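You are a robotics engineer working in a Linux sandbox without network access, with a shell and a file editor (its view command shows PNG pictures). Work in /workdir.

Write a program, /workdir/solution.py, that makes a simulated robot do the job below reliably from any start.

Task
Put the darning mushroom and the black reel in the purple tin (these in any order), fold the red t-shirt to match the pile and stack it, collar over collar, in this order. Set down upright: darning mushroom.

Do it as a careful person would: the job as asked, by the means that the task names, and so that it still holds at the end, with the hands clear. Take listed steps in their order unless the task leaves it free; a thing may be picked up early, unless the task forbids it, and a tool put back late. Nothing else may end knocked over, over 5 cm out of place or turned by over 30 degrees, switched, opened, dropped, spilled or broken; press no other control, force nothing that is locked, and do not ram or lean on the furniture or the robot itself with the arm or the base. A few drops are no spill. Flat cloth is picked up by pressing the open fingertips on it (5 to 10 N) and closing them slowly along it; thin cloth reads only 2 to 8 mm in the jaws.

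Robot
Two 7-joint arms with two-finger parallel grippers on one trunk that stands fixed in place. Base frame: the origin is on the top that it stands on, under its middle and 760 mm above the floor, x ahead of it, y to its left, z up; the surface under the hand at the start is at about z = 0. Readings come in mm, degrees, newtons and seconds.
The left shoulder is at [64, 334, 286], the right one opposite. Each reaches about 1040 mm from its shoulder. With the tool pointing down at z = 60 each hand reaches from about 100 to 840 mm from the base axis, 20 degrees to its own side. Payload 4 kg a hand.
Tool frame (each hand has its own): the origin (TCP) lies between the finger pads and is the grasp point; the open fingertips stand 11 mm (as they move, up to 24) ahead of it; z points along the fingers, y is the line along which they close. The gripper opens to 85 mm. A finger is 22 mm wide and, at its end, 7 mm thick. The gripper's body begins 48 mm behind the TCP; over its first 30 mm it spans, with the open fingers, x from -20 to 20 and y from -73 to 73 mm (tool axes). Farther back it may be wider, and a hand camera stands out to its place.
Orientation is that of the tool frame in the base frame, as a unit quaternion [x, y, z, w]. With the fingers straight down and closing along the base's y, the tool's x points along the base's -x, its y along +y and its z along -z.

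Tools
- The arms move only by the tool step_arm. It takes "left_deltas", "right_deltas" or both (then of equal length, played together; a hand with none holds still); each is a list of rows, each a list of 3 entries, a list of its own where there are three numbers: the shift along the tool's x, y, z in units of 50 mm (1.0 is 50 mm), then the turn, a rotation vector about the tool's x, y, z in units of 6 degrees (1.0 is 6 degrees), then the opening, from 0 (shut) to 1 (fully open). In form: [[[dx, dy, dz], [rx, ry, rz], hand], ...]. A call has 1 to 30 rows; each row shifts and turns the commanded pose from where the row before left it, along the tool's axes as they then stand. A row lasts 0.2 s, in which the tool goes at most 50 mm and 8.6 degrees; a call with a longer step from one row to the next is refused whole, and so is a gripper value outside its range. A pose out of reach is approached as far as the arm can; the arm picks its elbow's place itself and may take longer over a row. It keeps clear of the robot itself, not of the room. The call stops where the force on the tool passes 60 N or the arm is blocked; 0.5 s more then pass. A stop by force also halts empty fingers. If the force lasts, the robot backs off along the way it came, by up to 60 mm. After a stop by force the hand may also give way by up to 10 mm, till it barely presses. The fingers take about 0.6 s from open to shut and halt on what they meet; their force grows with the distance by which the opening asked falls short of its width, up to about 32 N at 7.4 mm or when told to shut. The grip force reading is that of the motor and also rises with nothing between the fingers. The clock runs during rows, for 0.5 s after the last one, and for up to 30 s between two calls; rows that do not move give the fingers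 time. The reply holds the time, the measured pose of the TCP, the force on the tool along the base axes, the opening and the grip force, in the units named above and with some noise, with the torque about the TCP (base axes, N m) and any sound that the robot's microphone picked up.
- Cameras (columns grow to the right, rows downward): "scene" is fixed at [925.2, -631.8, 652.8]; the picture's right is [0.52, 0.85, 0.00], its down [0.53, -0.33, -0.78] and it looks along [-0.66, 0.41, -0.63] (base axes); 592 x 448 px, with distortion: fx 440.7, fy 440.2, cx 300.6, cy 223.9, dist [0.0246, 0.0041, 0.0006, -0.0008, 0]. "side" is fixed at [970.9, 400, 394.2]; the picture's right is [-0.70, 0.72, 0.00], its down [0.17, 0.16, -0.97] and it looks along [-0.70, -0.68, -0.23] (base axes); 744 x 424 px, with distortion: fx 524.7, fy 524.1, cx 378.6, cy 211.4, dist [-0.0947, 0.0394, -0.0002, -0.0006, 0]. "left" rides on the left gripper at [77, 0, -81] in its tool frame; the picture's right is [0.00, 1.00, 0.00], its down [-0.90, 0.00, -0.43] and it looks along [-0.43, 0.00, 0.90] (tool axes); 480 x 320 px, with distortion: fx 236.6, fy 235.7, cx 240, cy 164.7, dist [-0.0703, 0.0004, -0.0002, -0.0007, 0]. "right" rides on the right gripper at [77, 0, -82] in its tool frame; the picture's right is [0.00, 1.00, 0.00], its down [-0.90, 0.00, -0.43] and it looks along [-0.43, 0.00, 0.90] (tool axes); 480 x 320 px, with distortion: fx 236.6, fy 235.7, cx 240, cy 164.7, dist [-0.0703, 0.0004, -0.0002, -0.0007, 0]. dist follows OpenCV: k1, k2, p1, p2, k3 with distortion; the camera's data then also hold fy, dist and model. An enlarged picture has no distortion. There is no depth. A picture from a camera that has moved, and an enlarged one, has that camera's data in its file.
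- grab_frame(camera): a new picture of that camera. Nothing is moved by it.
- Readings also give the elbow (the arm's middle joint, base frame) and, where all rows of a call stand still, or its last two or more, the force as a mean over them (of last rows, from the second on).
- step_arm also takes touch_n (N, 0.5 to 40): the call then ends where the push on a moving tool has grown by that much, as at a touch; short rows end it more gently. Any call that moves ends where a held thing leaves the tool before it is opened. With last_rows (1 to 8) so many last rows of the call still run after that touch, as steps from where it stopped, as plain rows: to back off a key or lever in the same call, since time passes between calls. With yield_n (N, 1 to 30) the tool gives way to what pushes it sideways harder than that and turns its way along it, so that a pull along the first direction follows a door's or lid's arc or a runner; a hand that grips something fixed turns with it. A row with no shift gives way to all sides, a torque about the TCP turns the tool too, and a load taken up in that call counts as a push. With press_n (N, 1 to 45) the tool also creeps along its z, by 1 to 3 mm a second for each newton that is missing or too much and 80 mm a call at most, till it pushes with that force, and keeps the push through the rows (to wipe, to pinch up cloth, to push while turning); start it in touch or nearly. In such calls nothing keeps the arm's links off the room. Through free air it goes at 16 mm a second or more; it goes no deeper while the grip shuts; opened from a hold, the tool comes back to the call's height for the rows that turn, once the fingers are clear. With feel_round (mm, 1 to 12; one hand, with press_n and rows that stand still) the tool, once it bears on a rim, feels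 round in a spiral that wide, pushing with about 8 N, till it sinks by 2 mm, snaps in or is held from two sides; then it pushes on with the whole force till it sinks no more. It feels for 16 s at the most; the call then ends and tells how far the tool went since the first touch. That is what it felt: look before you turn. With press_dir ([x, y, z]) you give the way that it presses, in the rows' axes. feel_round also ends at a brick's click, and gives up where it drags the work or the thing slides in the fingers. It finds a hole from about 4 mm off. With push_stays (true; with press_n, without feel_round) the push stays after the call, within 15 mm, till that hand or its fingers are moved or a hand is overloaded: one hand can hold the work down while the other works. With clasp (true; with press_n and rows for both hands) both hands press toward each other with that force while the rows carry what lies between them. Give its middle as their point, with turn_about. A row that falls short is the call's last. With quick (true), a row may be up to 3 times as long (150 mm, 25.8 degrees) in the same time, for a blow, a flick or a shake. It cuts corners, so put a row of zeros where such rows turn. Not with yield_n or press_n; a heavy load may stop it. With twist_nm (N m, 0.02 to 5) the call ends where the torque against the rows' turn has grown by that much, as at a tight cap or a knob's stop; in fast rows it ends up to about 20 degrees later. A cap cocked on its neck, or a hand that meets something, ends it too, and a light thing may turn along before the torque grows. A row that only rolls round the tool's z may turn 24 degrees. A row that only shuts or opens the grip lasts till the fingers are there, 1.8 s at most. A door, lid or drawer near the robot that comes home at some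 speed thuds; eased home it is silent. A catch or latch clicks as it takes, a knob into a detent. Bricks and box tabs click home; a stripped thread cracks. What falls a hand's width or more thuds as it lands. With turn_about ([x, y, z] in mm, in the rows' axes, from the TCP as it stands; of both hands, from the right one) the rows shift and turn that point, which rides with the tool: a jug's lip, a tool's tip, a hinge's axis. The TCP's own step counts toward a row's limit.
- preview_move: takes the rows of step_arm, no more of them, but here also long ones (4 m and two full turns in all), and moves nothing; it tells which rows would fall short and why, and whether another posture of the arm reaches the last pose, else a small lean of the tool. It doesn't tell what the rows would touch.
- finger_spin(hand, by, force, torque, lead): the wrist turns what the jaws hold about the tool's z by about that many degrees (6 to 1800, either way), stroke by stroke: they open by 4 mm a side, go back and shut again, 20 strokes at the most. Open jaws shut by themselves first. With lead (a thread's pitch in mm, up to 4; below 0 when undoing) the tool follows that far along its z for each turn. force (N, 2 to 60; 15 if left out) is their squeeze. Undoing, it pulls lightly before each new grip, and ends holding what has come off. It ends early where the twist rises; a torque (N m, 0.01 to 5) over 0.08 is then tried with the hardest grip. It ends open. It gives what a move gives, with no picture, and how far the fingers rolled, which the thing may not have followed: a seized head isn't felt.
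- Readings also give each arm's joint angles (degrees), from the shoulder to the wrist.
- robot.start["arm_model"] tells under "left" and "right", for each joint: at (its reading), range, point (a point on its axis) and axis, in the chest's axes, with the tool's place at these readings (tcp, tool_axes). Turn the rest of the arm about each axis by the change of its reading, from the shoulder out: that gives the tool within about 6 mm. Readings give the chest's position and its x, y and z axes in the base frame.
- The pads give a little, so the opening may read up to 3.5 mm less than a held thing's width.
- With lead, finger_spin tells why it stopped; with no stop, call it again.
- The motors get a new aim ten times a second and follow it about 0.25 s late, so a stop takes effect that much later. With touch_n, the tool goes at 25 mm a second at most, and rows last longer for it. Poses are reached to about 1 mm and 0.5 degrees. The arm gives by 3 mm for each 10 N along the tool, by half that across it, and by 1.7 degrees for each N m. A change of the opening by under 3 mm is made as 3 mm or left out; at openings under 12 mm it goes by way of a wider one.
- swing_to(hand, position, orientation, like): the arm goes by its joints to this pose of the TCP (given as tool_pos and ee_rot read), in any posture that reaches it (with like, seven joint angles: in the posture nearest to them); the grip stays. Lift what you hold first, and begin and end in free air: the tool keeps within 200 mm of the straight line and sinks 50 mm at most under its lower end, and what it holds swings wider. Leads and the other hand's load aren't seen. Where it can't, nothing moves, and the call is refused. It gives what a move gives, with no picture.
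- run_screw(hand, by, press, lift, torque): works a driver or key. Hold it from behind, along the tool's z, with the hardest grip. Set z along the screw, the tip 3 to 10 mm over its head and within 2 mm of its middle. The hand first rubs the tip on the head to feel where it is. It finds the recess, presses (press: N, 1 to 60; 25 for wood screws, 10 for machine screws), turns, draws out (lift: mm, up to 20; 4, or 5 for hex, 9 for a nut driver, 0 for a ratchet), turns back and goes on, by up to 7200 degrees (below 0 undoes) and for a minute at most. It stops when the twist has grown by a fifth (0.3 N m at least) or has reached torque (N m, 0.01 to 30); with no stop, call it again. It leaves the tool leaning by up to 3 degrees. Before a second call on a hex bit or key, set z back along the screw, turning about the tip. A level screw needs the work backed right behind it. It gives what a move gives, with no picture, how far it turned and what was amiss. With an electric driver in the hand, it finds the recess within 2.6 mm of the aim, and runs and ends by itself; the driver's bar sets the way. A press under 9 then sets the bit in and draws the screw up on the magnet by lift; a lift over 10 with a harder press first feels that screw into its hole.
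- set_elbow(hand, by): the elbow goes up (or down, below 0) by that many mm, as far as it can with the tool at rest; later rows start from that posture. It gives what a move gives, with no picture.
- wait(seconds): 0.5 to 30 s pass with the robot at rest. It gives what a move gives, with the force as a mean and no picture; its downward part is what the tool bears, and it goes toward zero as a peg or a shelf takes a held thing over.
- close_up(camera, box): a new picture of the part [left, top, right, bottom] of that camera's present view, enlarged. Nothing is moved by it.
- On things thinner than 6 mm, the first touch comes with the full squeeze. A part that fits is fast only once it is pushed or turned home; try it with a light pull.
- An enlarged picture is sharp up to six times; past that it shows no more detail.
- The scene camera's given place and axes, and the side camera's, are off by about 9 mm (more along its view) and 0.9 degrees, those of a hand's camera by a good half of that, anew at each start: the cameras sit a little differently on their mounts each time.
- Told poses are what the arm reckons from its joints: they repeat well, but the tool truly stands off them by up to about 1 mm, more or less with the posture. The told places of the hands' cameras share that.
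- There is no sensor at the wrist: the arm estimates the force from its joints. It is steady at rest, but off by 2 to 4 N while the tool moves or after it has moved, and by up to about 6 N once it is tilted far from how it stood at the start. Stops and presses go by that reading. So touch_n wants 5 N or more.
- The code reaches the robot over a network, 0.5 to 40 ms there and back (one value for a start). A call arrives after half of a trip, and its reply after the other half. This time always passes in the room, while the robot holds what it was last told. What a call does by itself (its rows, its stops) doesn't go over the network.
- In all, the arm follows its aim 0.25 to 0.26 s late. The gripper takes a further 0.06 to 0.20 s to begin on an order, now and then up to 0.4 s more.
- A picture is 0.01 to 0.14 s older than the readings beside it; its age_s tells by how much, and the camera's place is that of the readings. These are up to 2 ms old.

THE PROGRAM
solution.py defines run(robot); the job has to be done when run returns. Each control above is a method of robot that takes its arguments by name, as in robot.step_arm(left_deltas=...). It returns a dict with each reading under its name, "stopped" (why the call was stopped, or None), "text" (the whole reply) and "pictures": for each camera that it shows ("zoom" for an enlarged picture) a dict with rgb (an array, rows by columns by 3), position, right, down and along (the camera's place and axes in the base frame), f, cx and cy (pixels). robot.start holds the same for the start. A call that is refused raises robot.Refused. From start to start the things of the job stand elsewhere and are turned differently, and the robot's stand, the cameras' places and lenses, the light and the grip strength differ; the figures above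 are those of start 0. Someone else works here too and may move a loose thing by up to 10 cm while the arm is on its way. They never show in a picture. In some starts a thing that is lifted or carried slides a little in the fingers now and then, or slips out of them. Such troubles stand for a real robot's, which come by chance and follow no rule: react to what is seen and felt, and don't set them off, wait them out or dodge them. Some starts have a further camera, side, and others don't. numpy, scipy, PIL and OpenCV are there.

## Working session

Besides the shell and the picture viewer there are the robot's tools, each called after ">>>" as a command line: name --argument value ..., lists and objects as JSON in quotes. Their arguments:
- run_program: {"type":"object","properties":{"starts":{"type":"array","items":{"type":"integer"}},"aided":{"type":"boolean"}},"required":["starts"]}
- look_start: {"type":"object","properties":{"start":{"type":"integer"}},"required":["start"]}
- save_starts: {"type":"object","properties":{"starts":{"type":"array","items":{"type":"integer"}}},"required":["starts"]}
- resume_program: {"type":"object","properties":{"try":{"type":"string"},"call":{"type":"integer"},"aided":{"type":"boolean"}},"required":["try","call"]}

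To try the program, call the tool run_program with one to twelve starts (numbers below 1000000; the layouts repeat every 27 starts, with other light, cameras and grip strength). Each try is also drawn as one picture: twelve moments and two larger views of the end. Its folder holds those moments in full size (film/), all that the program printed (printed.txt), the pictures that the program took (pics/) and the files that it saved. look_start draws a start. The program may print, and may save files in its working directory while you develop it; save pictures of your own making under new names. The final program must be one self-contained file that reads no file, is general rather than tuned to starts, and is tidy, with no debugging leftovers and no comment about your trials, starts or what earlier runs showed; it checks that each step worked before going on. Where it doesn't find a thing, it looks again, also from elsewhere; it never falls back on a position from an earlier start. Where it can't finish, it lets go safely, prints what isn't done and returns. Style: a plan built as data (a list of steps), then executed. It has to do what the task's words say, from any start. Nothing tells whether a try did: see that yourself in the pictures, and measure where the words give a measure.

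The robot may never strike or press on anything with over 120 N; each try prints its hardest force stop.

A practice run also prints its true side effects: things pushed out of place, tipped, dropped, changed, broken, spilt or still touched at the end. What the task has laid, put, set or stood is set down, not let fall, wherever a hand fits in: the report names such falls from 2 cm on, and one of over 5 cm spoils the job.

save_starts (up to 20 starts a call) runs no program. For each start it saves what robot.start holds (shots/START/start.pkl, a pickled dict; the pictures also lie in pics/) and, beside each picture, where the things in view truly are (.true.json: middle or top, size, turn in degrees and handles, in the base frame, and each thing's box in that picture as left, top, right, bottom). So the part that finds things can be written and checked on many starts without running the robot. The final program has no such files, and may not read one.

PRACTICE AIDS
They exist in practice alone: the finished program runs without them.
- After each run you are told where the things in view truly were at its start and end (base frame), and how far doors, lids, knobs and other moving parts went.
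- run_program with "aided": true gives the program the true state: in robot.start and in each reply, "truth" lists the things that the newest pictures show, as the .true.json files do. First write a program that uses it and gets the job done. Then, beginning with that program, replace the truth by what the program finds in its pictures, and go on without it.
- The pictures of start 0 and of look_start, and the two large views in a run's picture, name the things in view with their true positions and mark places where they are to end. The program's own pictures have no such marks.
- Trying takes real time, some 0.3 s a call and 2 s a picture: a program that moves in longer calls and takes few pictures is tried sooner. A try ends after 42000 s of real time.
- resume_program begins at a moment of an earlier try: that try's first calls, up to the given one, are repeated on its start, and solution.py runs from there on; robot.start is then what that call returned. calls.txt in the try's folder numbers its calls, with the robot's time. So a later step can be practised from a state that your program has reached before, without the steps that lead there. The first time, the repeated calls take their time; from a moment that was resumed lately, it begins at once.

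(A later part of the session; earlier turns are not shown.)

```bash
cd /workdir; cat src/g_cloth.py src/h_spread.py
```

```text
# ---------------------------------------------------------------- handling cloth

INSET, LAYER, HELD_GAP, PINCH_HOVER, IN_TURN = 24.0, 2.5, 0.5, 70.0, 2.5
LEANS = np.arange(-54.0, 55, 6)


@dataclass
class Hold:
    """A pinch at an edge: the inner finger comes down on the spot and the outer one sweeps the edge up to it."""
    spot: np.ndarray
    inward: np.ndarray
    layers: int = 2
    ground: float = 0.0
    leeway: float = 35.0
    inset: float = INSET
    least_gap: float = HELD_GAP

    @property
    def gap(self):
        return self.inset + 16

    def variants(self):
        """The hold itself and turned about its spot, each with a cost."""
        return [(2.0 * abs(way), replace(self, inward=toward(heading(self.inward) + way * self.leeway)))
                for way in (0, 1, -1)]

    def aim(self, yaw):
        extra, side, lean = LAYER * (self.layers - 2), left_of(self.inward), np.radians(LEANS)
        tilts = LEANS[:, None] * side + np.degrees(np.arcsin(extra / self.gap)) * self.inward
        height = (self.ground - 0.5 + extra / 2 + 10 * np.abs(np.sin(lean))
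                  - (FINGERTIP - finger_length(self.gap)) * np.cos(lean))
        place = self.spot - self.gap / 2 * self.inward + (10 * np.cos(lean) * (5 * lean).clip(-1, 1))[:, None] * side
        return Aim(np.c_[place, height], yaw, self.gap, tilts=tilts)

    def closing(self, pose, share):
        """The pose part way through shutting on the inner finger, with the outer one kept down on the ground."""
        rise = (FINGERTIP - finger_length(self.gap)) * share ** 2 + (0.5 - 0.15 * LAYER * (self.layers - 2)) * share
        return moved(pose, share * (self.gap / 2 - 2) * self.inward, rise, (1 - share) * self.gap)


def landing_aim(point, yaw):
    """An aim for letting go, with no finger lower than the point and little lean along the closing line."""
    ahead, sideways = (grid.ravel()[:, None] for grid in np.meshgrid(LEANS, np.arange(-24.0, 25, 8)))
    rise = 10 * np.abs(np.sin(np.radians(ahead))) + 15 * np.abs(np.sin(np.radians(sideways)))
    return Aim(point + rise * [0, 0, 1], yaw, tilts=ahead * toward(yaw) + sideways * toward(yaw + 90),
               extra=(sideways[:, 0] / 12) ** 2)


@dataclass
class Move:
    """Pinch, carry along a course of ({hand: point}, turn), and let go with a stroke that lays the edge flat."""
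    holds: dict
    course: list
    stroke: np.ndarray
    outcome: np.ndarray = None
    span: float = 0.0
    cost: float = 0.0
    relay: object = None
    yaws: dict = None
    pinches: list = None
    path: list = None

    def key(self):
        return id(self.course), tuple(self.yaws.values())


def laying_profile(depth, run_up):
    """Places along and above the ground through which cloth of that depth is lowered so that it trails."""
    return ((depth + 75 + run_up, depth + 36), (depth - 25 + 0.9 * run_up, depth - 20),
            (0.6 * depth + 0.2 * run_up, 0.6 * depth), (50, 48), (0, 10))


def laying_course(holds, span, frame, side, depth, run_up, level=0.0):
    """Lifts the cloth till it hangs, and lowers it while moving, so that it trails along the frame's axis."""
    spots, profile = {hand: hold.spot for hand, hold in holds.items()}, laying_profile(depth, run_up)
    across = {hand: side * span / 2 * (1 if hand == "left" else -1) for hand in holds}
    if len(holds) == 2:
        turn = wrap(heading(side * left_of(frame.axis)) - heading(spots["left"] - spots["right"]))
    else:
        turn = wrap(heading(frame.axis) - heading(*(hold.inward for hold in holds.values())))
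    course = [({hand: np.r_[frame.at(along, across[hand]), level + height] for hand in holds}, turn)
              for along, height in profile]
    middle, top = np.mean(list(spots.values()), 0), frame.at(profile[0][0])
    lift = Frame(middle + 0.3 * (top - middle), toward(heading(side * left_of(frame.axis)) - 0.7 * turn))
    height = depth + level + 30 if level else 0.85 * depth
    return [({hand: np.r_[lift.at(side * across[hand]), height] for hand in holds}, 0.3 * turn)] + course


def folding_course(holds, landings):
    """Arcs over which the held edges turn over to their landing points."""
    course = []
    for angle in np.radians([35, 70, 110, 145, 180]):
        share, points = (1 - np.cos(angle)) / 2, {}
        for hand, hold in holds.items():
            start = np.r_[hold.spot, 4]
            way = landings[hand] - start
            points[hand] = start + share * way + [0, 0, (6 + 0.35 * norm(way)) * np.sin(angle)]
        course.append((points, 0.0))
    return course


def hovering(hands, poses, up=PINCH_HOVER):
    """The poses with these hands raised."""
    return {hand: moved(pose, up=up * (hand in hands)) for hand, pose in poses.items()}


class ClothHands:
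    """Plans and makes moves with cloth in one hand or both."""

    def __init__(self, eyes):
        self.eyes, self.arms, self.planner = eyes, eyes.arms, eyes.planner
        self.thicknesses, self.missed, self.moves_made = [], [], 0

    def grips(self, hand, hold):
        """The best few ways for a hand to take this hold, with its camera on either side.

        Each is its whole cost, the part of it that is due to turning the hold, the hold and the yaw.
        """
        grips, bearing = [], self.planner.bearing(hand, hold.spot)
        for side in (90, -90):
            options = []
            for cost, variant in hold.variants():
                yaw = bearing + wrap(heading(variant.inward) + side - bearing)
                options.append((cost + self.planner.fit({hand: variant.aim(yaw)})[1], cost, variant, yaw))
            grips += sorted(options, key=lambda option: option[0])[:2]
        grips.sort(key=lambda grip: grip[0])
        return [grip for grip in grips if grip[0] < grips[0][0] + 4 * FEASIBLE]

    def stage(self, points, yaws, stroke=None):
        """Poses for one stage of a course, with the hands turned to these yaws as far as they can, and the cost."""
        aims, twist = {}, 0.0
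        for hand, point in points.items():
            bearing = self.planner.bearing(hand, point)
            yaw = np.clip(yaws[hand], bearing - 130, bearing + 130)
            twist += ((yaw - yaws[hand]) / 25) ** 2 * (len(points) - 0.97)
            aims[hand] = Aim(point, yaw)
            if stroke is not None:
                before, after = (landing_aim(point + share * np.r_[stroke, 0], yaw) for share in (0, 1))
                costs = [self.planner.options(hand, aim)[2] for aim in (before, after)]
                aims[hand] = replace(before, extra=before.extra + (costs[1] - costs[0]).clip(0))
        poses, cost = self.planner.fit(aims)
        return poses, cost + twist

    def trace(self, move, bound=np.inf):
        """Poses along a move's course and their worst cost; gives up once that passes the bound."""
        path, worst = [], 0.0
        for points, turn in reversed(move.course):
            if worst < bound:
                yaws = {hand: yaw + turn for hand, yaw in move.yaws.items()}
                poses, cost = self.stage(points, yaws, None if path else move.stroke)
                path, worst = [poses] + path, max(worst, cost)
        return path, worst

    def pinches(self, holds, yaws):
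        """The cost and the list of (hands, poses) for taking the holds at once or, where it is tight, in turn."""
        aims = {hand: hold.aim(yaws[hand]) for hand, hold in holds.items()}
        poses, cost = self.planner.fit(aims)
        options = [(cost, [(list(holds), poses)])]
        for order in itertools.permutations(holds, 2) if cost > IN_TURN + 1 else ():
            fits = []
            for hand, height in zip(order, (PINCH_HOVER + 20, 26)):
                idle = other_hand(hand)
                leaning = Aim(np.r_[holds[idle].spot, holds[idle].ground + height], yaws[idle],
                              holds[idle].gap * (idle == order[1]))
                fits.append(self.planner.fit({hand: aims[hand], idle: leaning}))
            options.append((IN_TURN + fits[0][1] + fits[1][1], [([hand], fit[0]) for hand, fit in zip(order, fits)]))
        return min(options, key=lambda option: option[0])

    def plan(self, move, bound, barred):
        """The move with the cheapest hand poses filled in, or None if it costs more than the bound."""
        best = None
        base = move.cost + 8 * sum(norm(hold.spot - spot) < 30 for hold in move.holds.values() for spot in self.missed)
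        for grips in itertools.product(*(self.grips(hand, hold) for hand, hold in move.holds.items())):
            alone, turning, holds, yaws = (dict(zip(move.holds, values)) for values in zip(*grips))
            option = replace(move, holds=holds, yaws=yaws)
            if base + sum(alone.values()) < bound and option.key() not in barred:
                cost, option.pinches = self.pinches(holds, yaws)
                cost += base + sum(turning.values())
                option.path, worst = self.trace(option, bound - cost)
                if cost + worst < bound:
                    bound = option.cost = cost + worst
                    best = option
        return best

    def choose(self, moves, limit=3 * FEASIBLE, barred=()):
        """The cheapest of these moves, or None if all of them cost more than the limit."""
        best = None
        for move in sorted(moves, key=lambda move: move.cost):
            bound = best.cost if best else limit
            if move.cost < bound:
                best = self.plan(move, bound, barred) or best
        return best

    def get_ready(self, move):
        """Brings the hands over the holds; tells whether the arms can make the whole move from there."""
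        way = [poses for hands, pinch in move.pinches for poses in (hovering(hands, pinch), pinch)] + move.path
        try:
            self.arms.travel(way[0], way[1:])
        except Shortfall:
            return False
        return self.arms.can_follow(way[1:2] + self.planner.ease({**self.arms.pose, **way[1]}, way[2:]))

    def make(self, moves, cloth, limit):
        """Makes the cheapest of these moves that the arms can follow, and gives it; None if there is none."""
        moves, barred = list(moves), []
        while len(barred) < 5:
            move = self.choose(moves, limit, barred)
            if move is None:
                break
            if self.get_ready(move):
                self.perform(move, cloth)
                return move
            barred.append(move.key())
        return None

    def correction(self, hand, hold, cloth):
        """How far the edge lies from where it was seen before, by a close look from the hovering hand."""
        sheet = Sheet(hold.spot, 100, 1.0)
        rgb, seen = self.eyes.view(hand).from_above(sheet, hold.ground + min(2 * hold.layers, 6))
        red = opened(is_red(rgb), 1)
        nearest = ndimage.distance_transform_edt(~seen, return_distances=False, return_indices=True)
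        distance = sheet.distance(red[tuple(nearest)])
        edge = cloth.outline[norm(cloth.outline - (hold.spot - hold.inset * hold.inward)) < 38]
        shifts = np.array(list(itertools.product(np.arange(-24.0, 25), repeat=2)))
        misfit = np.abs(sheet.read(distance, edge + shifts[:, None])).clip(0, 10).mean(1) if len(edge) else 0
        shift = shifts[(misfit + 0.08 * norm(shifts)).argmin()]
        if sheet.read(distance, hold.spot + shift) > 2 or np.min(misfit) > 8.5:
            raise Trouble("the cloth is not where it was seen")
        return shift

    def check_holds(self, hands):
        if any(self.arms.gap(hand) < HELD_GAP for hand in hands):
            raise Trouble("the cloth is not in the fingers")

    def pinch(self, holds, poses, cloth):
        """Presses the open fingertips on the cloth and closes them along it; a hand with too little tries again."""
        arms = self.arms
        poses = {hand: moved(poses[hand], self.correction(hand, hold, cloth)) for hand, hold in holds.items()}
        arms.move(hovering(poses, poses, 55), hovering(poses, poses, 38))
        for least_force in (6, 11, 16):
            arms.come_down(poses)
            forces = {hand: arms.force(hand)[2] for hand in poses}
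            pressed = {hand: moved(arms.pose[hand], up=0.3 * (force - np.clip(force, least_force, least_force + 6)))
                       for hand, force in forces.items()}
            arms.move(*({hand: holds[hand].closing(pose, share) for hand, pose in pressed.items()}
                        for share in np.linspace(0, 1, 7)))
            poses = {hand: moved(pose, 5 * holds[hand].inward) for hand, pose in poses.items()
                     if arms.gap(hand) < holds[hand].least_gap}
            if not poses:
                return
            arms.shift(poses, gap=18)
            arms.move(hovering(poses, poses, 12), rows=2)
        self.missed += [holds[hand].spot for hand in poses]
        raise Trouble("the cloth does not come into the fingers")

    def stretch(self, span):
        """Raises the two holds and draws them apart to this span, or till the cloth is taut; gives the span."""
        arms = self.arms
        height = max(pose[2] for pose in arms.pose.values()) + 80
        arms.carry([self.planner.fit({hand: Aim(np.r_[pose[:2], height], pose[YAW], liked=pose[TILT])
                                      for hand, pose in arms.pose.items()})[0]])
        line = arms.pose["left"][:2] - arms.pose["right"][:2]
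        if span < norm(line) + 6:
            return norm(line)
        widening = unit(line) * (span - norm(line)) / 2
        slack = arms.move(self.planner.fit({
            hand: Aim(pose[:3] + np.r_[widening * way, 0], pose[YAW], liked=pose[TILT])
            for (hand, pose), way in zip(arms.pose.items(), (1, -1))})[0], step=5, touch_n=5)
        self.check_holds(HANDS)
        return norm(arms.pose["left"][:2] - arms.pose["right"][:2]) - (0 if slack else 10)

    def narrowed(self, move, span):
        """The path for a held line of another length, with the change shared as suits the arms best."""
        options = []
        for share in (0.5, 0.0, 1.0):
            course = []
            for points, turn in move.course:
                change = unit(points["right"] - points["left"]) * (move.span - span)
                course.append(({"left": points["left"] + share * change,
                                "right": points["right"] - (1 - share) * change}, turn))
            path, cost = self.trace(replace(move, course=course))
            options.append((cost + abs(share - 0.5) * abs(move.span - span) / 20, path))
        return min(options, key=lambda option: option[0])[1]

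    def perform(self, move, cloth):
        for index, (hands, poses) in enumerate(move.pinches):
            if index:
                self.arms.carry([hovering(hands, poses)])
            self.pinch({hand: move.holds[hand] for hand in hands}, poses, cloth)
        self.thicknesses, self.missed = [self.arms.gap(hand) for hand in move.holds], []
        self.moves_made += 1
        self.arms.carry(self.narrowed(move, self.stretch(move.span)) if move.span else move.path)
< truncated lines 293-301 >
...               for share, up, gap in steps))


# ---------------------------------------------------------------- spreading the shirt

FURTHER_MOVE, STROKE, RUN_UP, MOST_MOVES = 5.0, 34.0, 100.0, 50
RELAY_PAIRS = [(a, b) for a, b in itertools.permutations(CORNERS, 2) if a[0] == b[0] or a[1] == b[1]]

# The ground that the laid cloth covers, behind and beside the held line.
LINE_SHAPE = mirrored([(-30, 0), (120, 55), (250, 70), (390, 70), (505, 30)])
LONG_SHAPE = mirrored([(-15, 0), (-15, 120), (0, 255), (110, 240), (220, 200), (330, 155), (330, 0)])
DEEP_SHAPE = mirrored([(-20, 60), (-10, 170), (120, 200), (250, 235), (350, 220), (430, 170), (430, 0)])
FLAT_SHAPE = np.r_[PATTERN, mirrored([(0, 50), (0, 105), (85, 158), (170, 158)])]


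def corner_grip(corner, pair):
    """The way from a corner of a held pair to its pinch, and the pinch's inward direction, in the shirt's frame."""
    name, side = corner
    if name == "cuff":
        return INSET * CORNER_INWARD[corner], CORNER_INWARD[corner]
    if pair[0][0] == pair[1][0]:
        return np.array([INSET, -18.0 * side]), np.array([1.0, 0.0])
    return np.array([18.0, -INSET * side]), np.array([0.0, -side])


def spots_of(pair, face):
    """Where two corners are pinched, in the frame of a shirt that lies face down (1) or face up (-1)."""
    return [(CORNERS[corner] + corner_grip(corner, pair)[0]) * [1, face] for corner in pair]


class Relay:
    """Laying the shirt flat by two of its corners, with a given face down."""

    def __init__(self, pair, face):
        self.pair, self.face = pair, face
        self.finishes = face == 1 and any(name == "hem" for name, _ in pair)
        left, right = spots_of(pair, face)
        middle, trailing = (left + right) / 2, left_of(unit(right - left))
        self.side = np.sign(trailing @ (SHIRT_MIDDLE - middle))
        self.held = Frame(middle, self.side * trailing)
        self.span, self.shape = norm(left - right), self.held.local(FLAT_SHAPE)

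    def result(self, frames):
        """The shirt's frames after it has been laid from these frames of the held line."""
        origin, ahead = (frames.at(*self.held.local(np.array(point))) for point in ((0.0, 0.0), (1.0, 0.0)))
        return Frame(origin, ahead - origin)


class Placer:
    """Finds where on the desk the shirt can be laid so that the next moves are in reach."""

    def __init__(self, desk, hands):
        self.desk, self.hands, self.planner = desk, hands, hands.planner
        self.relays = [Relay(pair, face) for pair in RELAY_PAIRS for face in (1, -1)]
        axes = toward(np.arange(0.0, 360, 10))
        self.frames = Frame(np.repeat(desk.places, len(axes), 0), np.tile(axes, (len(desk.places), 1)))
        self.samples = []
        self.sample_folds()
        self.rankings = self.rank_relays()

    @staticmethod
    def spaced(frames, cost, count, distance, angle):
        """The cheapest frames, with their costs, that differ by that distance or that angle."""
        cost, chosen = cost.copy(), []
        while len(chosen) < count and cost.min() < np.inf:
            best = Frame(frames.origin[cost.argmin()], frames.axis[cost.argmin()])
            chosen.append((cost.min(), best))
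            cost[(norm(frames.origin - best.origin) < distance) & (frames.axis @ best.axis > toward(angle)[0])] = np.inf
        return chosen

    def layings(self, hands, span, side, shape, overhang, run_up=0.0):
        """The better frames for the held line, with cloth of this shape trailing along their axes, and their costs."""
        frames, depth = self.frames, shape[:, 0].max()

        def reach(along, z):
            if len(hands) == 1:
                return self.planner.reach(hands[0], frames.at(along), z)
            return self.planner.reach_of_both(frames.at(along, side * span / 2), frames.at(along, -side * span / 2), z)

        cost = np.maximum(reach(0, 0), reach(*laying_profile(depth, run_up)[0]))
        keep = np.argsort(cost + self.desk.crowding(frames.at(depth * 0.9), 40))[:len(cost) // 5]
        frames, cost = Frame(frames.origin[keep], frames.axis[keep]), cost[keep]
        cost += np.max([self.desk.crowding(frames.at(u, v), overhang) for u, v in shape], 0)
        cost += 0.3 * np.max([self.desk.crowding(frames.at(u + 40 + 0.5 * run_up, v), 250)
                              for u, v in shape if u > depth / 2], 0)
        return frames, cost

    def rank(self, hands, span, side, shape, afterwards, overhang):
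        frames, cost = self.layings(hands, span, side, shape, overhang)
        return self.spaced(frames, cost + afterwards(frames), 3, 70, 18)

    def side_cost(self, frames):
        """A cost for folding in the sides of a shirt that lies in these frames."""
        return np.max([self.planner.reach_of_either(frames.at(u, side * v))
                       + self.desk.crowding(frames.at(u, side * v), -5)
                       for side in (1, -1) for u, v in ((10, 150), (325, 225), (430, 75))], 0)

    def end_cost(self, frame):
        """The cost of folding up the hem of a shirt in this frame and of stacking it."""
        top = NECK[0]
        hem, shoulders = ([(along, side * FOLD_HOLD) for side in (1, -1)] for along in (0, top - 7))
        moves = (self.hands.choose([move]) for move in (
            hem_move(frame, hem, top), stack_move(frame, shoulders, top / 2 - 8, top, self.desk)))
        return max(move.cost if move else 5 * FEASIBLE for move in moves)

    def sample_folds(self):
        """Rates the last moves in frames all over the desk, and then more densely among the better ones."""
        frames = self.frames
        ends = [self.planner.reach_of_both(frames.at(u, FOLD_HOLD), frames.at(u, -FOLD_HOLD)) for u in (20, 410)]
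        turn = np.abs(wrap(heading(frames.axis) - heading(self.desk.pile.axis)))
        cost = self.side_cost(frames) + np.max(ends, 0) + over(turn - 60, 15)
        for count, distance, angle in ((60, 45, 15), (30, 30, 8), (20, 20, 8)):
            self.samples += [(self.end_cost(frame), frame) for _, frame in self.spaced(frames, cost, count, distance, angle)]
            cost = self.folding_cost(frames)

    def folding_cost(self, frames):
        """A cost for folding and stacking a shirt that lies face down in these frames, from the samples around."""
        weights = np.array([np.exp(-(norm(frames.origin - frame.origin) / 30) ** 2
                                   - (norm(frames.axis - frame.axis) / 0.2) ** 2) for _, frame in self.samples])
        costs = np.array([cost for cost, _ in self.samples])
        return self.side_cost(frames) + (costs @ weights + 0.03 * 5 * FEASIBLE) / (weights.sum(0) + 0.03)

    def rank_relays(self):
        """The best frames for each relay, rated with all the moves that have to follow it till the shirt is folded."""
        layings, picks, costs = {}, {}, {}
        for relay in self.relays:
            layings[relay] = frames, cost = self.layings(HANDS, relay.span, relay.side, relay.shape, -10, RUN_UP)
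            result = relay.result(frames)
            picks[relay] = {pair: self.planner.reach_of_both(*(result.at(*spot) for spot in spots_of(pair, relay.face)))
                            for pair in RELAY_PAIRS}
            costs[relay] = cost + (self.folding_cost(result) if relay.finishes else np.inf)
        for _ in range(3):
            least = {relay: cost.min() for relay, cost in costs.items()}
            for relay, (_, cost) in layings.items():
                onward = np.min([picks[relay][other.pair] + least[other] for other in self.relays], 0)
                costs[relay] = np.minimum(costs[relay], cost + FURTHER_MOVE + onward)
        self.least_cost = min(cost.min() for cost in costs.values())
        return {relay: self.spaced(layings[relay][0], cost - self.least_cost, 4, 70, 18) for relay, cost in costs.items()}

    def line_frames(self, hand):
        def afterwards(frames):
            ends = frames.at(0), frames.at(460)
            return np.minimum(self.planner.reach_of_both(*ends), self.planner.reach_of_both(*ends[::-1]))
        if hand not in self.rankings:
            self.rankings[hand] = self.rank([hand], 0, 1, LINE_SHAPE, afterwards, -45)
        return self.rankings[hand]

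    def sheet_frames(self, span, side, shape):
        def afterwards(frames):
            far = shape[:, 0].max() - 30
            return 0.4 * self.planner.reach_of_both(frames.at(far, side * 150), frames.at(far, -side * 150))
        if (span, side) not in self.rankings:
            self.rankings[span, side] = self.rank(HANDS, span, side, shape, afterwards, -30)
        return self.rankings[span, side]


class Spreader:
    """Turns the heap into a flat shirt, face down, one looked-at move after the other."""

    def __init__(self, shirt):
        self.shirt, self.desk, self.hands = shirt, shirt.desk, shirt.hands
        self.placer = Placer(shirt.desk, shirt.hands)
        self.last, self.blind_lays, self.doubts, self.tried = None, 0, 0, []

    def laying(self, holds, span, side, shape, ranking, extra, relay=None):
        for cost, frame in ranking:
            course = laying_course(holds, span, frame, side, shape[:, 0].max(), RUN_UP if relay else 0)
            lift, top = (np.array(list(points.values()))[:, :2] for points, _ in course[:2])
            sweep = self.desk.crowding(np.r_[lift, (lift + top) / 2], 200).max()
            yield Move(holds, course, -STROKE * frame.axis, np.array([frame.at(u, v) for u, v in shape]), span,
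                       0.7 * cost + extra + 0.3 * sweep, relay)

    def hold_at(self, tip):
        spot = tip.point + INSET * tip.inward
        return Hold(spot, tip.inward, 3, self.desk.level(spot))

    def usable(self, *tips):
        """Whether one hand can pinch this tip, or the left and the right hand these two."""
        return all(self.desk.overhang(tip.point) < 5 for tip in tips) and (
            len(tips) == 1 or self.hands.planner.reach_of_both(*(tip.point for tip in tips)) < 14)

    def drags(self, cloth):
        """Hanging the shirt from one tip and drawing it out into a line."""
        tips = [tip for tip in cloth.tips() if self.usable(tip)][:4]
        if len(tips) < 2:
            others = (cloth.tip_at(point) for point in cloth.outline[::len(cloth.outline) // 6])
            tips += filter(self.usable, others)
        for tip, hand in itertools.product(tips, HANDS):
            yield from self.laying({hand: self.hold_at(tip)}, 0, 1, LINE_SHAPE, self.placer.line_frames(hand),
                                   40 * (tip.share - 0.2) + 0.5)

    def stretches(self, tips, extra):
        """Stretching the shirt between two tips, whichever corners they may be."""
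        span, shape = (470, LONG_SHAPE) if norm(tips[0].point - tips[1].point) > 345 else (290, DEEP_SHAPE)
        for order, side in itertools.product(itertools.permutations(tips), (1, -1)):
            if self.usable(*order):
                holds = {hand: self.hold_at(tip) for hand, tip in zip(HANDS, order)}
                yield from self.laying(holds, span, side, shape, self.placer.sheet_frames(span, side, shape), extra)

    def untanglings(self, cloth):
        """The two ends of a line; after a stretch, the tip that hung lowest and one of those that were held."""
        tips = cloth.tips()
        if self.last is None or len(tips) < 2 or self.blind_lays >= 3:
            return
        held = [pose[:2] for pose in self.last.path[-1].values()]
        near = [min(tips, key=lambda tip: norm(tip.point - spot) + 150 * tip.share) for spot in held]
        if len(held) == 1:
            far = max(tips, key=lambda tip: norm(tip.point - held[0]) - 200 * tip.share)
        else:
            line = Frame(held[0], unit(held[1] - held[0]))
            far = max(tips, key=lambda tip: abs(line.local(tip.point)[1]) - 500 * tip.share)
        for tip, thickness in zip(near, self.hands.thicknesses):
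            if norm(tip.point - far.point) > (300 if len(held) == 1 else 170):
                yield from self.stretches((tip, far), 15 * tip.share + 0.8 * thickness - 7)

    def relayings(self, cloth, lie, frame, face):
        """Laying the shirt flat by two neighbouring corners that are in sight."""
        corners = cloth.corners(lie, frame)
        for relay in self.placer.relays:
            pair = [(name, side * face) for name, side in relay.pair]
            if all(corner in corners for corner in pair) and self.usable(*(corners[corner] for corner in pair)):
                holds, doubt = {}, 2.0 * self.tried.count(set(relay.pair)) ** 2
                for hand, corner in zip(HANDS, pair):
                    tip, (offset, inward) = corners[corner], map(frame.turned, corner_grip(corner, pair))
                    holds[hand] = self.hold_at(tip)
                    if corner[0] == "hem" and cloth.distance(tip.point + offset) < -9:
                        holds[hand] = replace(holds[hand], spot=tip.point + offset, inward=inward)
                    doubt += over(norm(tip.point - frame.at(*CORNERS[corner])) - 15, 16)
                yield from self.laying(holds, relay.span + 12, relay.side, relay.shape, self.placer.rankings[relay],
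                                       doubt, relay)

    def can_be_folded(self, cloth, frame):
        """Whether the shirt lies smooth and in reach; each refusal makes the next verdict milder."""
        cost = self.placer.side_cost(frame) + self.placer.end_cost(frame)
        self.doubts = min(self.doubts + 1, 8)
        return max(cloth.roughness(frame), cost / (2.6 * FEASIBLE)) < 0.8 + 0.08 * self.doubts

    def spread(self):
        """Gives the frame of the flat shirt."""
        self.last = None
        while self.hands.moves_made < MOST_MOVES:
            cloth, move = self.shirt.look(), None
            lie, frame = cloth.recognise()
            if lie:
                face = self.last.relay.face if lie.folded and self.last and self.last.relay else 1
                if cloth.distance(frame.at(NAPE[0] - 30)) < 0 and self.shirt.shows_front(frame):
                    face = -1
                if face == 1 and not lie.folded and self.can_be_folded(cloth, frame):
                    self.tried = []
                    return frame
            untanglings, self.last = list(self.untanglings(cloth)), None
            if lie:
                move = self.shirt.handle(self.relayings(cloth, lie, frame, face), cloth, 6 * FEASIBLE)
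                self.tried += [set(move.relay.pair)] if move else []
            if move is None:
                move = self.shirt.handle(untanglings, cloth, 3 * FEASIBLE)
                self.blind_lays += 1
            if move is None:
                move, self.blind_lays, self.tried = self.shirt.handle(self.drags(cloth), cloth, 8 * FEASIBLE), 0, []
            if move is None:
                raise Trouble("the shirt lies out of reach")
            self.last = move
        raise Trouble("the shirt does not come to lie flat")
```

```bash
cd /workdir; cat src/i_fold.py src/j_job.py; cat dev/hooks.py
```

```text
# ---------------------------------------------------------------- folding and stacking

FOLD_HOLD, COLLAR_INSET, HEM_SHORT, FOLD_SLACK, FRONT_SEAM = 73.0, 36.0, 18.0, 6.0, 0.06


def hem_move(frame, edges, top):
    """Turns the hem, which the hands meet at these places of the frame, over to just short of the top."""
    holds, landings, half = {}, {}, (edges[0][1] - edges[1][1]) / 2
    for hand, (along, across), side in zip(HANDS, edges, (1, -1)):
        holds[hand] = Hold(frame.at(along + INSET, across), frame.axis, 3, leeway=20, least_gap=2.2)
        landings[hand] = np.r_[frame.at(top - HEM_SHORT - INSET, side * half), 22]
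    return Move(holds, folding_course(holds, landings), STROKE * frame.axis)


def stack_move(frame, edges, crease, top, desk, face=1):
    """Lifts the folded shirt by its shoulders and its hem and lays it face up on the pile, the crease first."""
    holds, pile, ground = {}, desk.pile, desk.level(frame.at(top - 100))
    for hand, (along, across) in zip(HANDS, edges[::face]):
        holds[hand] = Hold(frame.at(along - COLLAR_INSET, across), -frame.axis, 8, ground, 15, COLLAR_INSET, 5.0)
    along, across = np.mean(edges, 0)
    depth = along - COLLAR_INSET - crease
    line = Frame(pile.at((top - crease) / 2 - depth, face * across), pile.axis)
    course = laying_course(holds, edges[0][1] - edges[1][1], line, 1, depth, 30, PILE_TOP + 10)
    return Move(holds, course, -(STROKE + 8) * pile.axis, corners_of(pile, *desk.pile_size))


class Shirt:
    """Spreads, folds and stacks the red t-shirt; its frame runs from the middle of the hem to the collar."""

    def __init__(self, eyes, desk):
        self.eyes, self.desk, self.hands = eyes, desk, ClothHands(eyes)
        self.spreader = Spreader(self)
        self.expected = ring(desk.shirt_place, 140)
        self.frame = self.hand = self.view = None

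    def look(self, z=5.0):
        self.hand, self.view, sheet, mask = self.eyes.inspect(is_red, z, 0.2 * SHIRT_AREA, self.expected)
        cloth = Cloth(sheet, mask, self.view.from_above(sheet, z)[0])
        self.expected = cloth.outline[::len(cloth.outline) // 14]
        return cloth

    def shows_front(self, frame, z=5.0):
        collar = corners_of(Frame(frame.at(NAPE[0] - 45), frame.axis), 170, 200)
        close = self.eyes.close_up(self.hand, self.view, at_level(collar, z))
        return neckline(close, Frame(frame.at(NAPE[0]), frame.axis), z, is_red) > FRONT_SEAM

    def handle(self, moves, cloth, limit):
        move = self.hands.make(moves, cloth, limit)
        if move and move.outcome is not None:
            self.expected = move.outcome
        return move

    def spread(self):
        self.frame = self.spreader.spread()

    def crease(self, cloth, side):
        """How far from the middle this side is to be creased, given how wide the other side has come out."""
        half = self.desk.pile_size[1] / 2
        along, across = (self.frame.local(cloth.outline) * [1, -side]).T
        other = np.median(across[between(along, 100, 370) & (across > 0)])
        return half + (np.clip(half - other, -5, 10) if other < half + 30 else 0)

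    def flap_holds(self, cloth, side, crease):
        """Holds on what lies beyond the side crease: the sleeve and the hem's corner, or else the farthest bulge."""
        along, across = (self.frame.local(cloth.outline) * [1, side]).T
        beyond = across - crease

        def hold(u):
            edge = across[np.abs(along - u) < 7].max()
            return Hold(self.frame.at(u, side * (edge - INSET + 2)), -side * left_of(self.frame.axis), 3)

        if beyond.max() < 17:
            return []
        corner = (across - along).argmax()
        sleeve = np.where(along > 240, across - 0.2 * np.abs(along - 325), 0).argmax()
        if beyond[corner] > 25 and beyond[sleeve] > 25:
            return [hold(along[sleeve]), hold(along[corner] + 15)]
        farthest = along[beyond > beyond.max() - 4]
        return [hold(max(np.median(farthest), along[corner] + 15))]

    def flap_move(self, holds, crease):
        """Turns the holds over the crease; a sleeve lands higher, as it comes to lie on more cloth."""
        landings, crease = {}, crease + FOLD_SLACK
        for hand, hold in holds.items():
            along, across = self.frame.local(hold.spot)
            place = self.frame.at(along, np.sign(across) * (crease - max(abs(across) - crease, 16)))
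            landings[hand] = np.r_[place, 23 if along > 240 else 15]
        return Move(holds, folding_course(holds, landings), STROKE * next(iter(holds.values())).inward)

    def check_length(self, cloth):
        (hem, _), (top, _) = cloth.extent(self.frame)
        if abs(hem - 10) > 40 or abs(top - NECK[0] + 5) > 35:
            raise Untidy("the shirt has shifted")

    def fold_side(self, side):
        for _ in range(5):
            cloth = self.look()
            self.check_length(cloth)
            crease = self.crease(cloth, side)
            holds = self.flap_holds(cloth, side, crease)
            if not holds:
                return
            both = [self.flap_move(dict(zip(HANDS, order)), crease) for order in itertools.permutations(holds, 2)]
            single = [self.flap_move({hand: holds[0]}, crease) for hand in HANDS]
            if not (self.handle(both, cloth, 2.5 * FEASIBLE) or self.handle(single, cloth, 6 * FEASIBLE)):
                raise Untidy("a side of the shirt lies out of reach")
        raise Untidy("a side of the shirt does not stay folded in")

    def folded(self, cloth, length):
        """Sets the frame on the folded shirt's middle line; gives its lower and upper end, if it is square."""
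        inner = cloth.sheet.distance(opened(cloth.mask, 10)) < 1
        box = rectangle(cloth.sheet, inner)[0]
        axis = toward(heading(self.frame.axis) + wrap(heading(box.axis) - heading(self.frame.axis), 90))
        self.frame = Frame(box.origin - axis * self.frame.local(box.origin)[0], axis)
        least, most = cloth.extent(self.frame)
        size = most - least
        if (np.abs(size - [length, self.desk.pile_size[1]]) > [0.1 * length, 22]).any():
            raise Untidy("the folded shirt is not of the pile's size")
        if cloth.sheet.area(cloth.mask) < 0.84 * size.prod():
            raise Untidy("the folded shirt is not square")
        return least[0], most[0]

    def edges(self, cloth, end):
        """Where in the frame the left and the right pinch meet the lower (-1) or the upper (1) end."""
        along, across = self.frame.local(cloth.points).T
        near_end = between((end * along).max() - end * along, 30, 60)
        places = [side * min(np.percentile(side * across[near_end], 98) - 16, FOLD_HOLD) for side in (1, -1)]
        return [(end * (end * along[np.abs(across - place) < 6]).max(), place) for place in places]

    def fold_hem(self):
        cloth = self.look(8)
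        if np.ptp(cloth.extent(self.frame)[:, 0]) > 0.75 * NECK[0]:
            top = self.folded(cloth, NECK[0] - 10)[1]
            if not self.handle([hem_move(self.frame, self.edges(cloth, -1), top)], cloth, 6 * FEASIBLE):
                raise Untidy("the hem lies out of reach")
            cloth = self.look(12)
        self.folded(cloth, self.desk.pile_size[0])

    def stack(self):
        if not self.desk.level(self.expected.mean(0)):
            self.desk.find_pile(corners_of(self.desk.pile, *self.desk.pile_size))
            self.expected = corners_of(Frame(self.frame.at(330), self.frame.axis), *self.desk.pile_size)
            self.put_on_pile(self.look(12), 1)
        pile, half = self.desk.pile, self.desk.pile_size / 2
        for attempt in range(3):
            cloth = self.look(PILE_TOP + 10)
            self.frame = Frame(pile.at(NECK[0] - half[0]), -pile.axis)
            if np.abs(cloth.extent(pile) - [-half, half]).max() < 16 + 3 * attempt:
                self.folded(cloth, self.desk.pile_size[0])
                return
            if attempt < 2:
                self.put_on_pile(cloth, -1)
        raise Untidy("the shirt does not lie square on the pile")

    def put_on_pile(self, cloth, face):
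        crease, top = self.folded(cloth, self.desk.pile_size[0])
        if not self.handle([stack_move(self.frame, self.edges(cloth, 1), crease, top, self.desk, face)], cloth, 6 * FEASIBLE):
            raise Untidy("the folded shirt cannot be carried to the pile")


# ---------------------------------------------------------------- the job

class Job:
    """The robot's parts, and what has been found of the things."""

    def __init__(self, robot):
        self.arms = Arms(robot, Planner(robot.start))
        self.eyes = Eyes(robot, self.arms)
        self.tin = self.shirt = None

    def find_tin(self):
        self.tin = Tin(self.eyes)

    def survey_desk(self):
        desk = Desk(self.eyes, self.tin)
        self.arms.planner.heights = desk.heights
        self.shirt = Shirt(self.eyes, desk)

    def let_go(self):
        """Lowers whatever the hands may hold till they touch, opens them and raises them."""
        arms = self.arms
        holding = [hand for hand in HANDS if arms.pose[hand][GAP] == 0 and arms.gap(hand) > HELD_GAP]
        with suppress(Trouble):
            if holding:
                arms.carry([{hand: moved(arms.pose[hand], up=min(0, 90 - arms.pose[hand][2])) for hand in holding}])
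                arms.move({hand: moved(arms.pose[hand], up=min(0, 15 - arms.pose[hand][2])) for hand in holding},
                          step=5, touch_n=6)
        for hand in HANDS:
            with suppress(Trouble):
                if arms.pose[hand][GAP] < 40:
                    arms.shift([hand], gap=42)
                if arms.pose[hand][2] < 110:
                    arms.shift([hand], up=110 - arms.pose[hand][2])


@dataclass
class Step:
    """A part of the job; the plan goes on without one that is not needed by those after it."""
    name: str
    action: object
    tries: int = 5
    needed: bool = True


SPREAD = Step("spread the shirt face down", lambda job: job.shirt.spread(), 8)
PLAN = [
    Step("calibrate the hand cameras", lambda job: job.eyes.calibrate()),
    Step("find the tin", lambda job: job.find_tin()),
    Step("stand the darning mushroom in the tin", lambda job: job.tin.stow(MUSHROOM), needed=False),
    Step("stand the black reel in the tin", lambda job: job.tin.stow(REEL), needed=False),
    Step("survey the desk", lambda job: job.survey_desk()),
    SPREAD,
    Step("fold in the shirt's left side", lambda job: job.shirt.fold_side(1)),
    Step("fold in the shirt's right side", lambda job: job.shirt.fold_side(-1)),
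    Step("fold up the shirt's hem", lambda job: job.shirt.fold_hem()),
    Step("stack the shirt on the pile", lambda job: job.shirt.stack()),
]


def run(robot):
    job, index, failures, undone = Job(robot), 0, [0] * len(PLAN), []
    while index < len(PLAN):
        step = PLAN[index]
        try:
            step.action(job)
            index += 1
        except (Trouble, robot.Refused) as trouble:
            print(f"{step.name}: {trouble}")
            job.let_go()
            failures[index] += 1
            if failures[index] < step.tries:
                index = PLAN.index(SPREAD) if isinstance(trouble, Untidy) else index
            else:
                end = len(PLAN) if step.needed else index + 1
                undone, index = undone + [left.name for left in PLAN[index:end]], end
    print("not done: " + "; ".join(undone) if undone else "all steps are done")


# ================================================================ development hooks
import builtins, pickle, time, traceback
MOCK = globals().get("MOCK", False)
DEV = dict(n=0, tag="start", job=None, truth=None, t0=time.time(), time=0)
np.set_printoptions(precision=0, suppress=True, linewidth=250)
def log(*a):
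    with open("log.txt", "a") as f: builtins.print(*a, file=f)
def ints(v): return np.rint(np.asarray(v, float)).astype(int).tolist()
def print(*a): log("##", *a); builtins.print(*a)
class Spy:
    def __init__(s, robot): s.r = robot; s.start = robot.start; s.Refused = robot.Refused
    def report(s, r, hands, what, t, goals):
        DEV["time"] = r["time"]; parts = []
        for h in hands:
            parts.append(f"{h[0]} {ints(DEV['job'].arms.measured(h, 0)[:6])} F{ints(r[h + '_ft_force'])} g{r[h + '_finger_gap']} j{ints(r[h + '_joint angles'])}".replace(", ", " "))
        log(f"  . {DEV['tag']} t={r['time']} {what} [{time.time() - t:.0f}s]", " | ".join(parts), goals)
        for l in r["text"].split("\n"):
            if l and not l.startswith(("left_", "right_", "time", "chest")) and "joints allow" not in l: log("  !", l[:260])
    def step_arm(s, **kw):
        if time.time() - DEV["t0"] > DEV.get("limit", 14000): raise RuntimeError("dev time limit")
        t = time.time(); r = s.r.step_arm(**kw); DEV["job"].arms.reply = r
        s.report(r, [h for h in HANDS if h + "_deltas" in kw], f"n{len(kw.get('left_deltas') or kw.get('right_deltas'))}", t, "")
        return r
    def swing_to(s, **kw):
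        t = time.time()
        try: r = s.r.swing_to(**kw)
        except s.Refused as e: log("  ! swing refused", kw["hand"], ints(kw["position"]), ints(kw["like"]), str(e)[:200]); raise
        DEV["job"].arms.reply = r; s.report(r, [kw["hand"]], "swing", t, "like" + str(ints(kw["like"])).replace(", ", " "))
        return r
    def preview_move(s, **kw):
        try: r = s.r.preview_move(**kw)
        except s.Refused as e: log("  ! preview refused", str(e)[:200]); raise
        log("  PREVIEW", len(kw.get('left_deltas') or kw.get('right_deltas')), r["text"][:420].replace("\n", " / ")); return r
    def keep(s, r, key, name):
        p = dict(r["pictures"][key]); p["truth"] = r.get("truth"); p["time"] = DEV["time"]
        cam = name.lstrip("z"); p["gains"] = DEV["job"].eyes.gains[cam]; p["offset"] = np.array(DEV["job"].eyes.offsets.get(cam, np.zeros(3)))
        if DEV["job"]: p["pose"] = {h: moved(DEV["job"].arms.now(h), gap=DEV["job"].arms.gap(h)) for h in HANDS}
        DEV["file"] = f"p{DEV['n']:03d}_{DEV['tag']}_{name}.pkl"
        pickle.dump(p, open(DEV["file"], "wb")); DEV["n"] += 1
        for t in r.get("truth") or []:
            if "centre" in t or "own_corners" in t: DEV.setdefault("things", {})[t["name"]] = t
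        return r
    def grab_frame(s, camera): return s.keep(s.r.grab_frame(camera=camera), camera, camera)
    def close_up(s, camera, box): return s.keep(s.r.close_up(camera=camera, box=box), "zoom", "z" + camera)
def snap(*cams):
    for c in cams:
        if c in DEV["spy"].start["pictures"] and not MOCK: DEV["spy"].grab_frame(c)
def hook(cls, name, tag=None, before=None, after=None):
    f = getattr(cls, name)
    def g(*a, **k):
        old = DEV["tag"]; DEV["tag"] = tag or old; t = time.process_time()
        try:
            if before: before(*a, **k)
            r = f(*a, **k); DEV["cpu"] = time.process_time() - t
            if after: after(r, *a, **k)
            return r
        except Trouble as e:
            if tag: log("  trouble in", name, e)
            raise
        finally: DEV["tag"] = old
    setattr(cls, name, g)
def true(name): return DEV.get("things", {}).get(name, {})
def shirt_truth():
    t = true("red t-shirt")
    return np.array(t["own_corners"] + [t["neck"]], float) if t else None
def true_face():
    C = shirt_truth()
    if C is None: return 0
    cross = lambda a, b, c: (b[0] - a[0]) * (c[1] - a[1]) - (b[1] - a[1]) * (c[0] - a[0])
    return int(np.sign(sum(cross(C[0], C[i], C[i + 1]) for i in (1, 2)) + cross(C[2], C[4], C[3]))) * (1 if MOCK else FACE_SIGN)
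FACE_SIGN = -1
def note(**kw): pickle.dump(kw, open(DEV["file"][:-4] + ".note", "wb"))
def after_look(c, shirt, *a):
    C = shirt_truth(); note(outline=c.outline)
    log(f"LOOK {DEV['file']} t={DEV['time']} wall={time.time() - DEV['t0']:.0f} spread {c.spread:.2f} truth", None if C is None else ints(C), true("red t-shirt").get("lies_open"), true("red t-shirt").get("top_z"))
hook(Job, "__init__", after=lambda r, job, robot: DEV.update(job=job))
def after_desk(r, d, eyes, tin):
    log("DESK", ints(d.pile.origin), ints(heading(d.pile.axis)), ints(d.pile_size), "true", true("folded yellow t-shirt").get("centre"), true("folded yellow t-shirt").get("yaw"), "places", len(d.places))
    pickle.dump(dict(corner=d.sheet.corner, clear=d.clearances.astype("f2"), pile=(d.pile.origin, d.pile.axis), size=d.pile_size, places=d.places), open("desk.note", "wb"))
hook(Desk, "__init__", "desk", after=after_desk)
hook(Desk, "find_pile", "pile")
hook(Tin, "look_for", "things")
hook(Tin, "approach", "approach")
hook(Tin, "stow", "stow")
hook(Tin, "track", after=lambda r, tin, v: log("TIN", DEV["file"], ints(tin.frame.origin), ints(heading(tin.frame.axis)), "true", true("purple tin").get("centre"), true("purple tin").get("yaw")))
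hook(Tin, "locate", after=lambda r, tin, t, v, near, radius: log("FIND", DEV["file"], t.name, r, ints(tin.places.get(t, [0, 0])), round(float(t.find(v, tin.places[t], 15, tin.level(tin.places[t]))[1]), 2) if r else "", "true", true(t.name).get("centre"), true(t.name).get("tilt")))
hook(Shirt, "look", "look", after=after_look)
hook(Eyes, "calibrate", "cal", after=lambda r, e: log("CAL", {h: ints(o) for h, o in e.offsets.items()}))
hook(Cloth, "recognise", after=lambda r, c: log("LIE", r[0] and (LIES.index(r[0]), ints(r[1].origin), ints(heading(r[1].axis)), round(float(c.fit(r[0])[0]), 1), list(c.corners(*r)))))
def after_verdict(r, s, c, f):
    e = PATTERN_SHEET.read(LIES[0].errors, f.local(c.outline))
    log("VERDICT", r, f"rough {c.roughness(f):.2f} (mean {e.mean():.1f} p96 {np.percentile(e, 96):.0f} ridges {c.ridges():.2f}) side {s.placer.side_cost(f):.1f} end {s.placer.end_cost(f):.1f} least {s.placer.least_cost:.1f}")
hook(Spreader, "can_be_folded", after=after_verdict)
_neckline = neckline
def neckline(view, nape, z, colour):
    r = _neckline(view, nape, z, colour); log("NECK", DEV["file"], round(float(r), 3), "true face", true_face() if colour is is_red else "")
    if colour is is_red: note(nape=(nape.origin, nape.axis), z=z, face=true_face())
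    if MOCK: return float(true_face() == -1) if colour is is_red else float(nape.axis @ MOCK_COLLAR > 0)
    return r
hook(Shirt, "shows_front", "face")
def before_folded(s, c, length): log("FOLDED", ints(length), ints(c.extent(s.frame)), "pile", ints(c.extent(s.desk.pile)), "area", ints(c.sheet.area(c.mask) / 100), "ridges", round(float(c.ridges()), 2))
hook(Shirt, "folded", before=before_folded, after=lambda r, s, c, length: log("   ->", ints(s.frame.origin), ints(heading(s.frame.axis)), ints(c.extent(s.frame)), "fill", round(float(c.sheet.area(c.mask) / np.ptp(c.extent(s.frame), axis=0).prod()), 2)))
hook(Shirt, "stack", after=lambda r, s: (s.shows_front(Frame(s.frame.at(s.folded(s.look(PILE_TOP + 10), 229)[1] - NECK[0]), s.frame.axis), PILE_TOP + 12)))
hook(Placer, "__init__", after=lambda r, p, *a: log("PLACER cpu", round(DEV["cpu"], 1), "least", round(float(p.least_cost), 1)))
hook(Placer, "end_cost", "rate")
hook(ClothHands, "choose", after=lambda m, *a: DEV["tag"] != "rate" and log("CHOSE", m and f"cost {m.cost:.1f} span {m.span:.0f} " + " ".join(f"{h} {ints(o.spot)} in {ints(heading(o.inward))} -> {ints(m.path[-1][h][:3])}" for h, o in m.holds.items()) + f" stroke {ints(heading(m.stroke))}", f"cpu {DEV['cpu']:.1f}"))
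hook(ClothHands, "correction", after=lambda r, s, hand, hold, cloth: (note(spot=hold.spot + r, inward=hold.inward, outline=cloth.outline + r), log("CORR", DEV["file"], ints(r))))
hook(ClothHands, "pinch", "pinch", before=lambda s, holds, poses, c: log("PINCH", {h: (o.layers, o.least_gap) for h, o in holds.items()}), after=lambda r, s, holds, poses, c: snap(*holds))
hook(ClothHands, "stretch", "stretch", after=lambda r, s, span: log("STRETCH", ints(span), "->", ints(r)))
hook(ClothHands, "perform", "carry")
hook(ClothHands, "get_ready", "ready", after=lambda r, *a: r or log("NOT READY"))
hook(ClothHands, "let_go", "letgo", before=lambda s, hands, stroke: snap("scene", *hands), after=lambda r, s, hands, stroke: snap(*hands))
hook(Job, "let_go", "recover", before=lambda job: snap("scene", "side"))
for _n in ("drags", "relayings"): hook(Spreader, _n, before=lambda *a, _n=_n: log("TRY", _n))
for _n in ("fold_side", "fold_hem", "stack"): hook(Shirt, _n, before=lambda s, *a, _n=_n: log("STEP", _n, *a))
_run = run
def run(robot):
    DEV["spy"] = Spy(robot)
    if "setup" in globals(): setup(robot)
    try: _run(DEV["spy"])
    except Exception: log(traceback.format_exc()); builtins.print(traceback.format_exc()[-600:])
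    DEV["tag"] = "end"; snap("scene", "side"); log("END t", DEV["time"], "wall", round(time.time() - DEV["t0"]))
```

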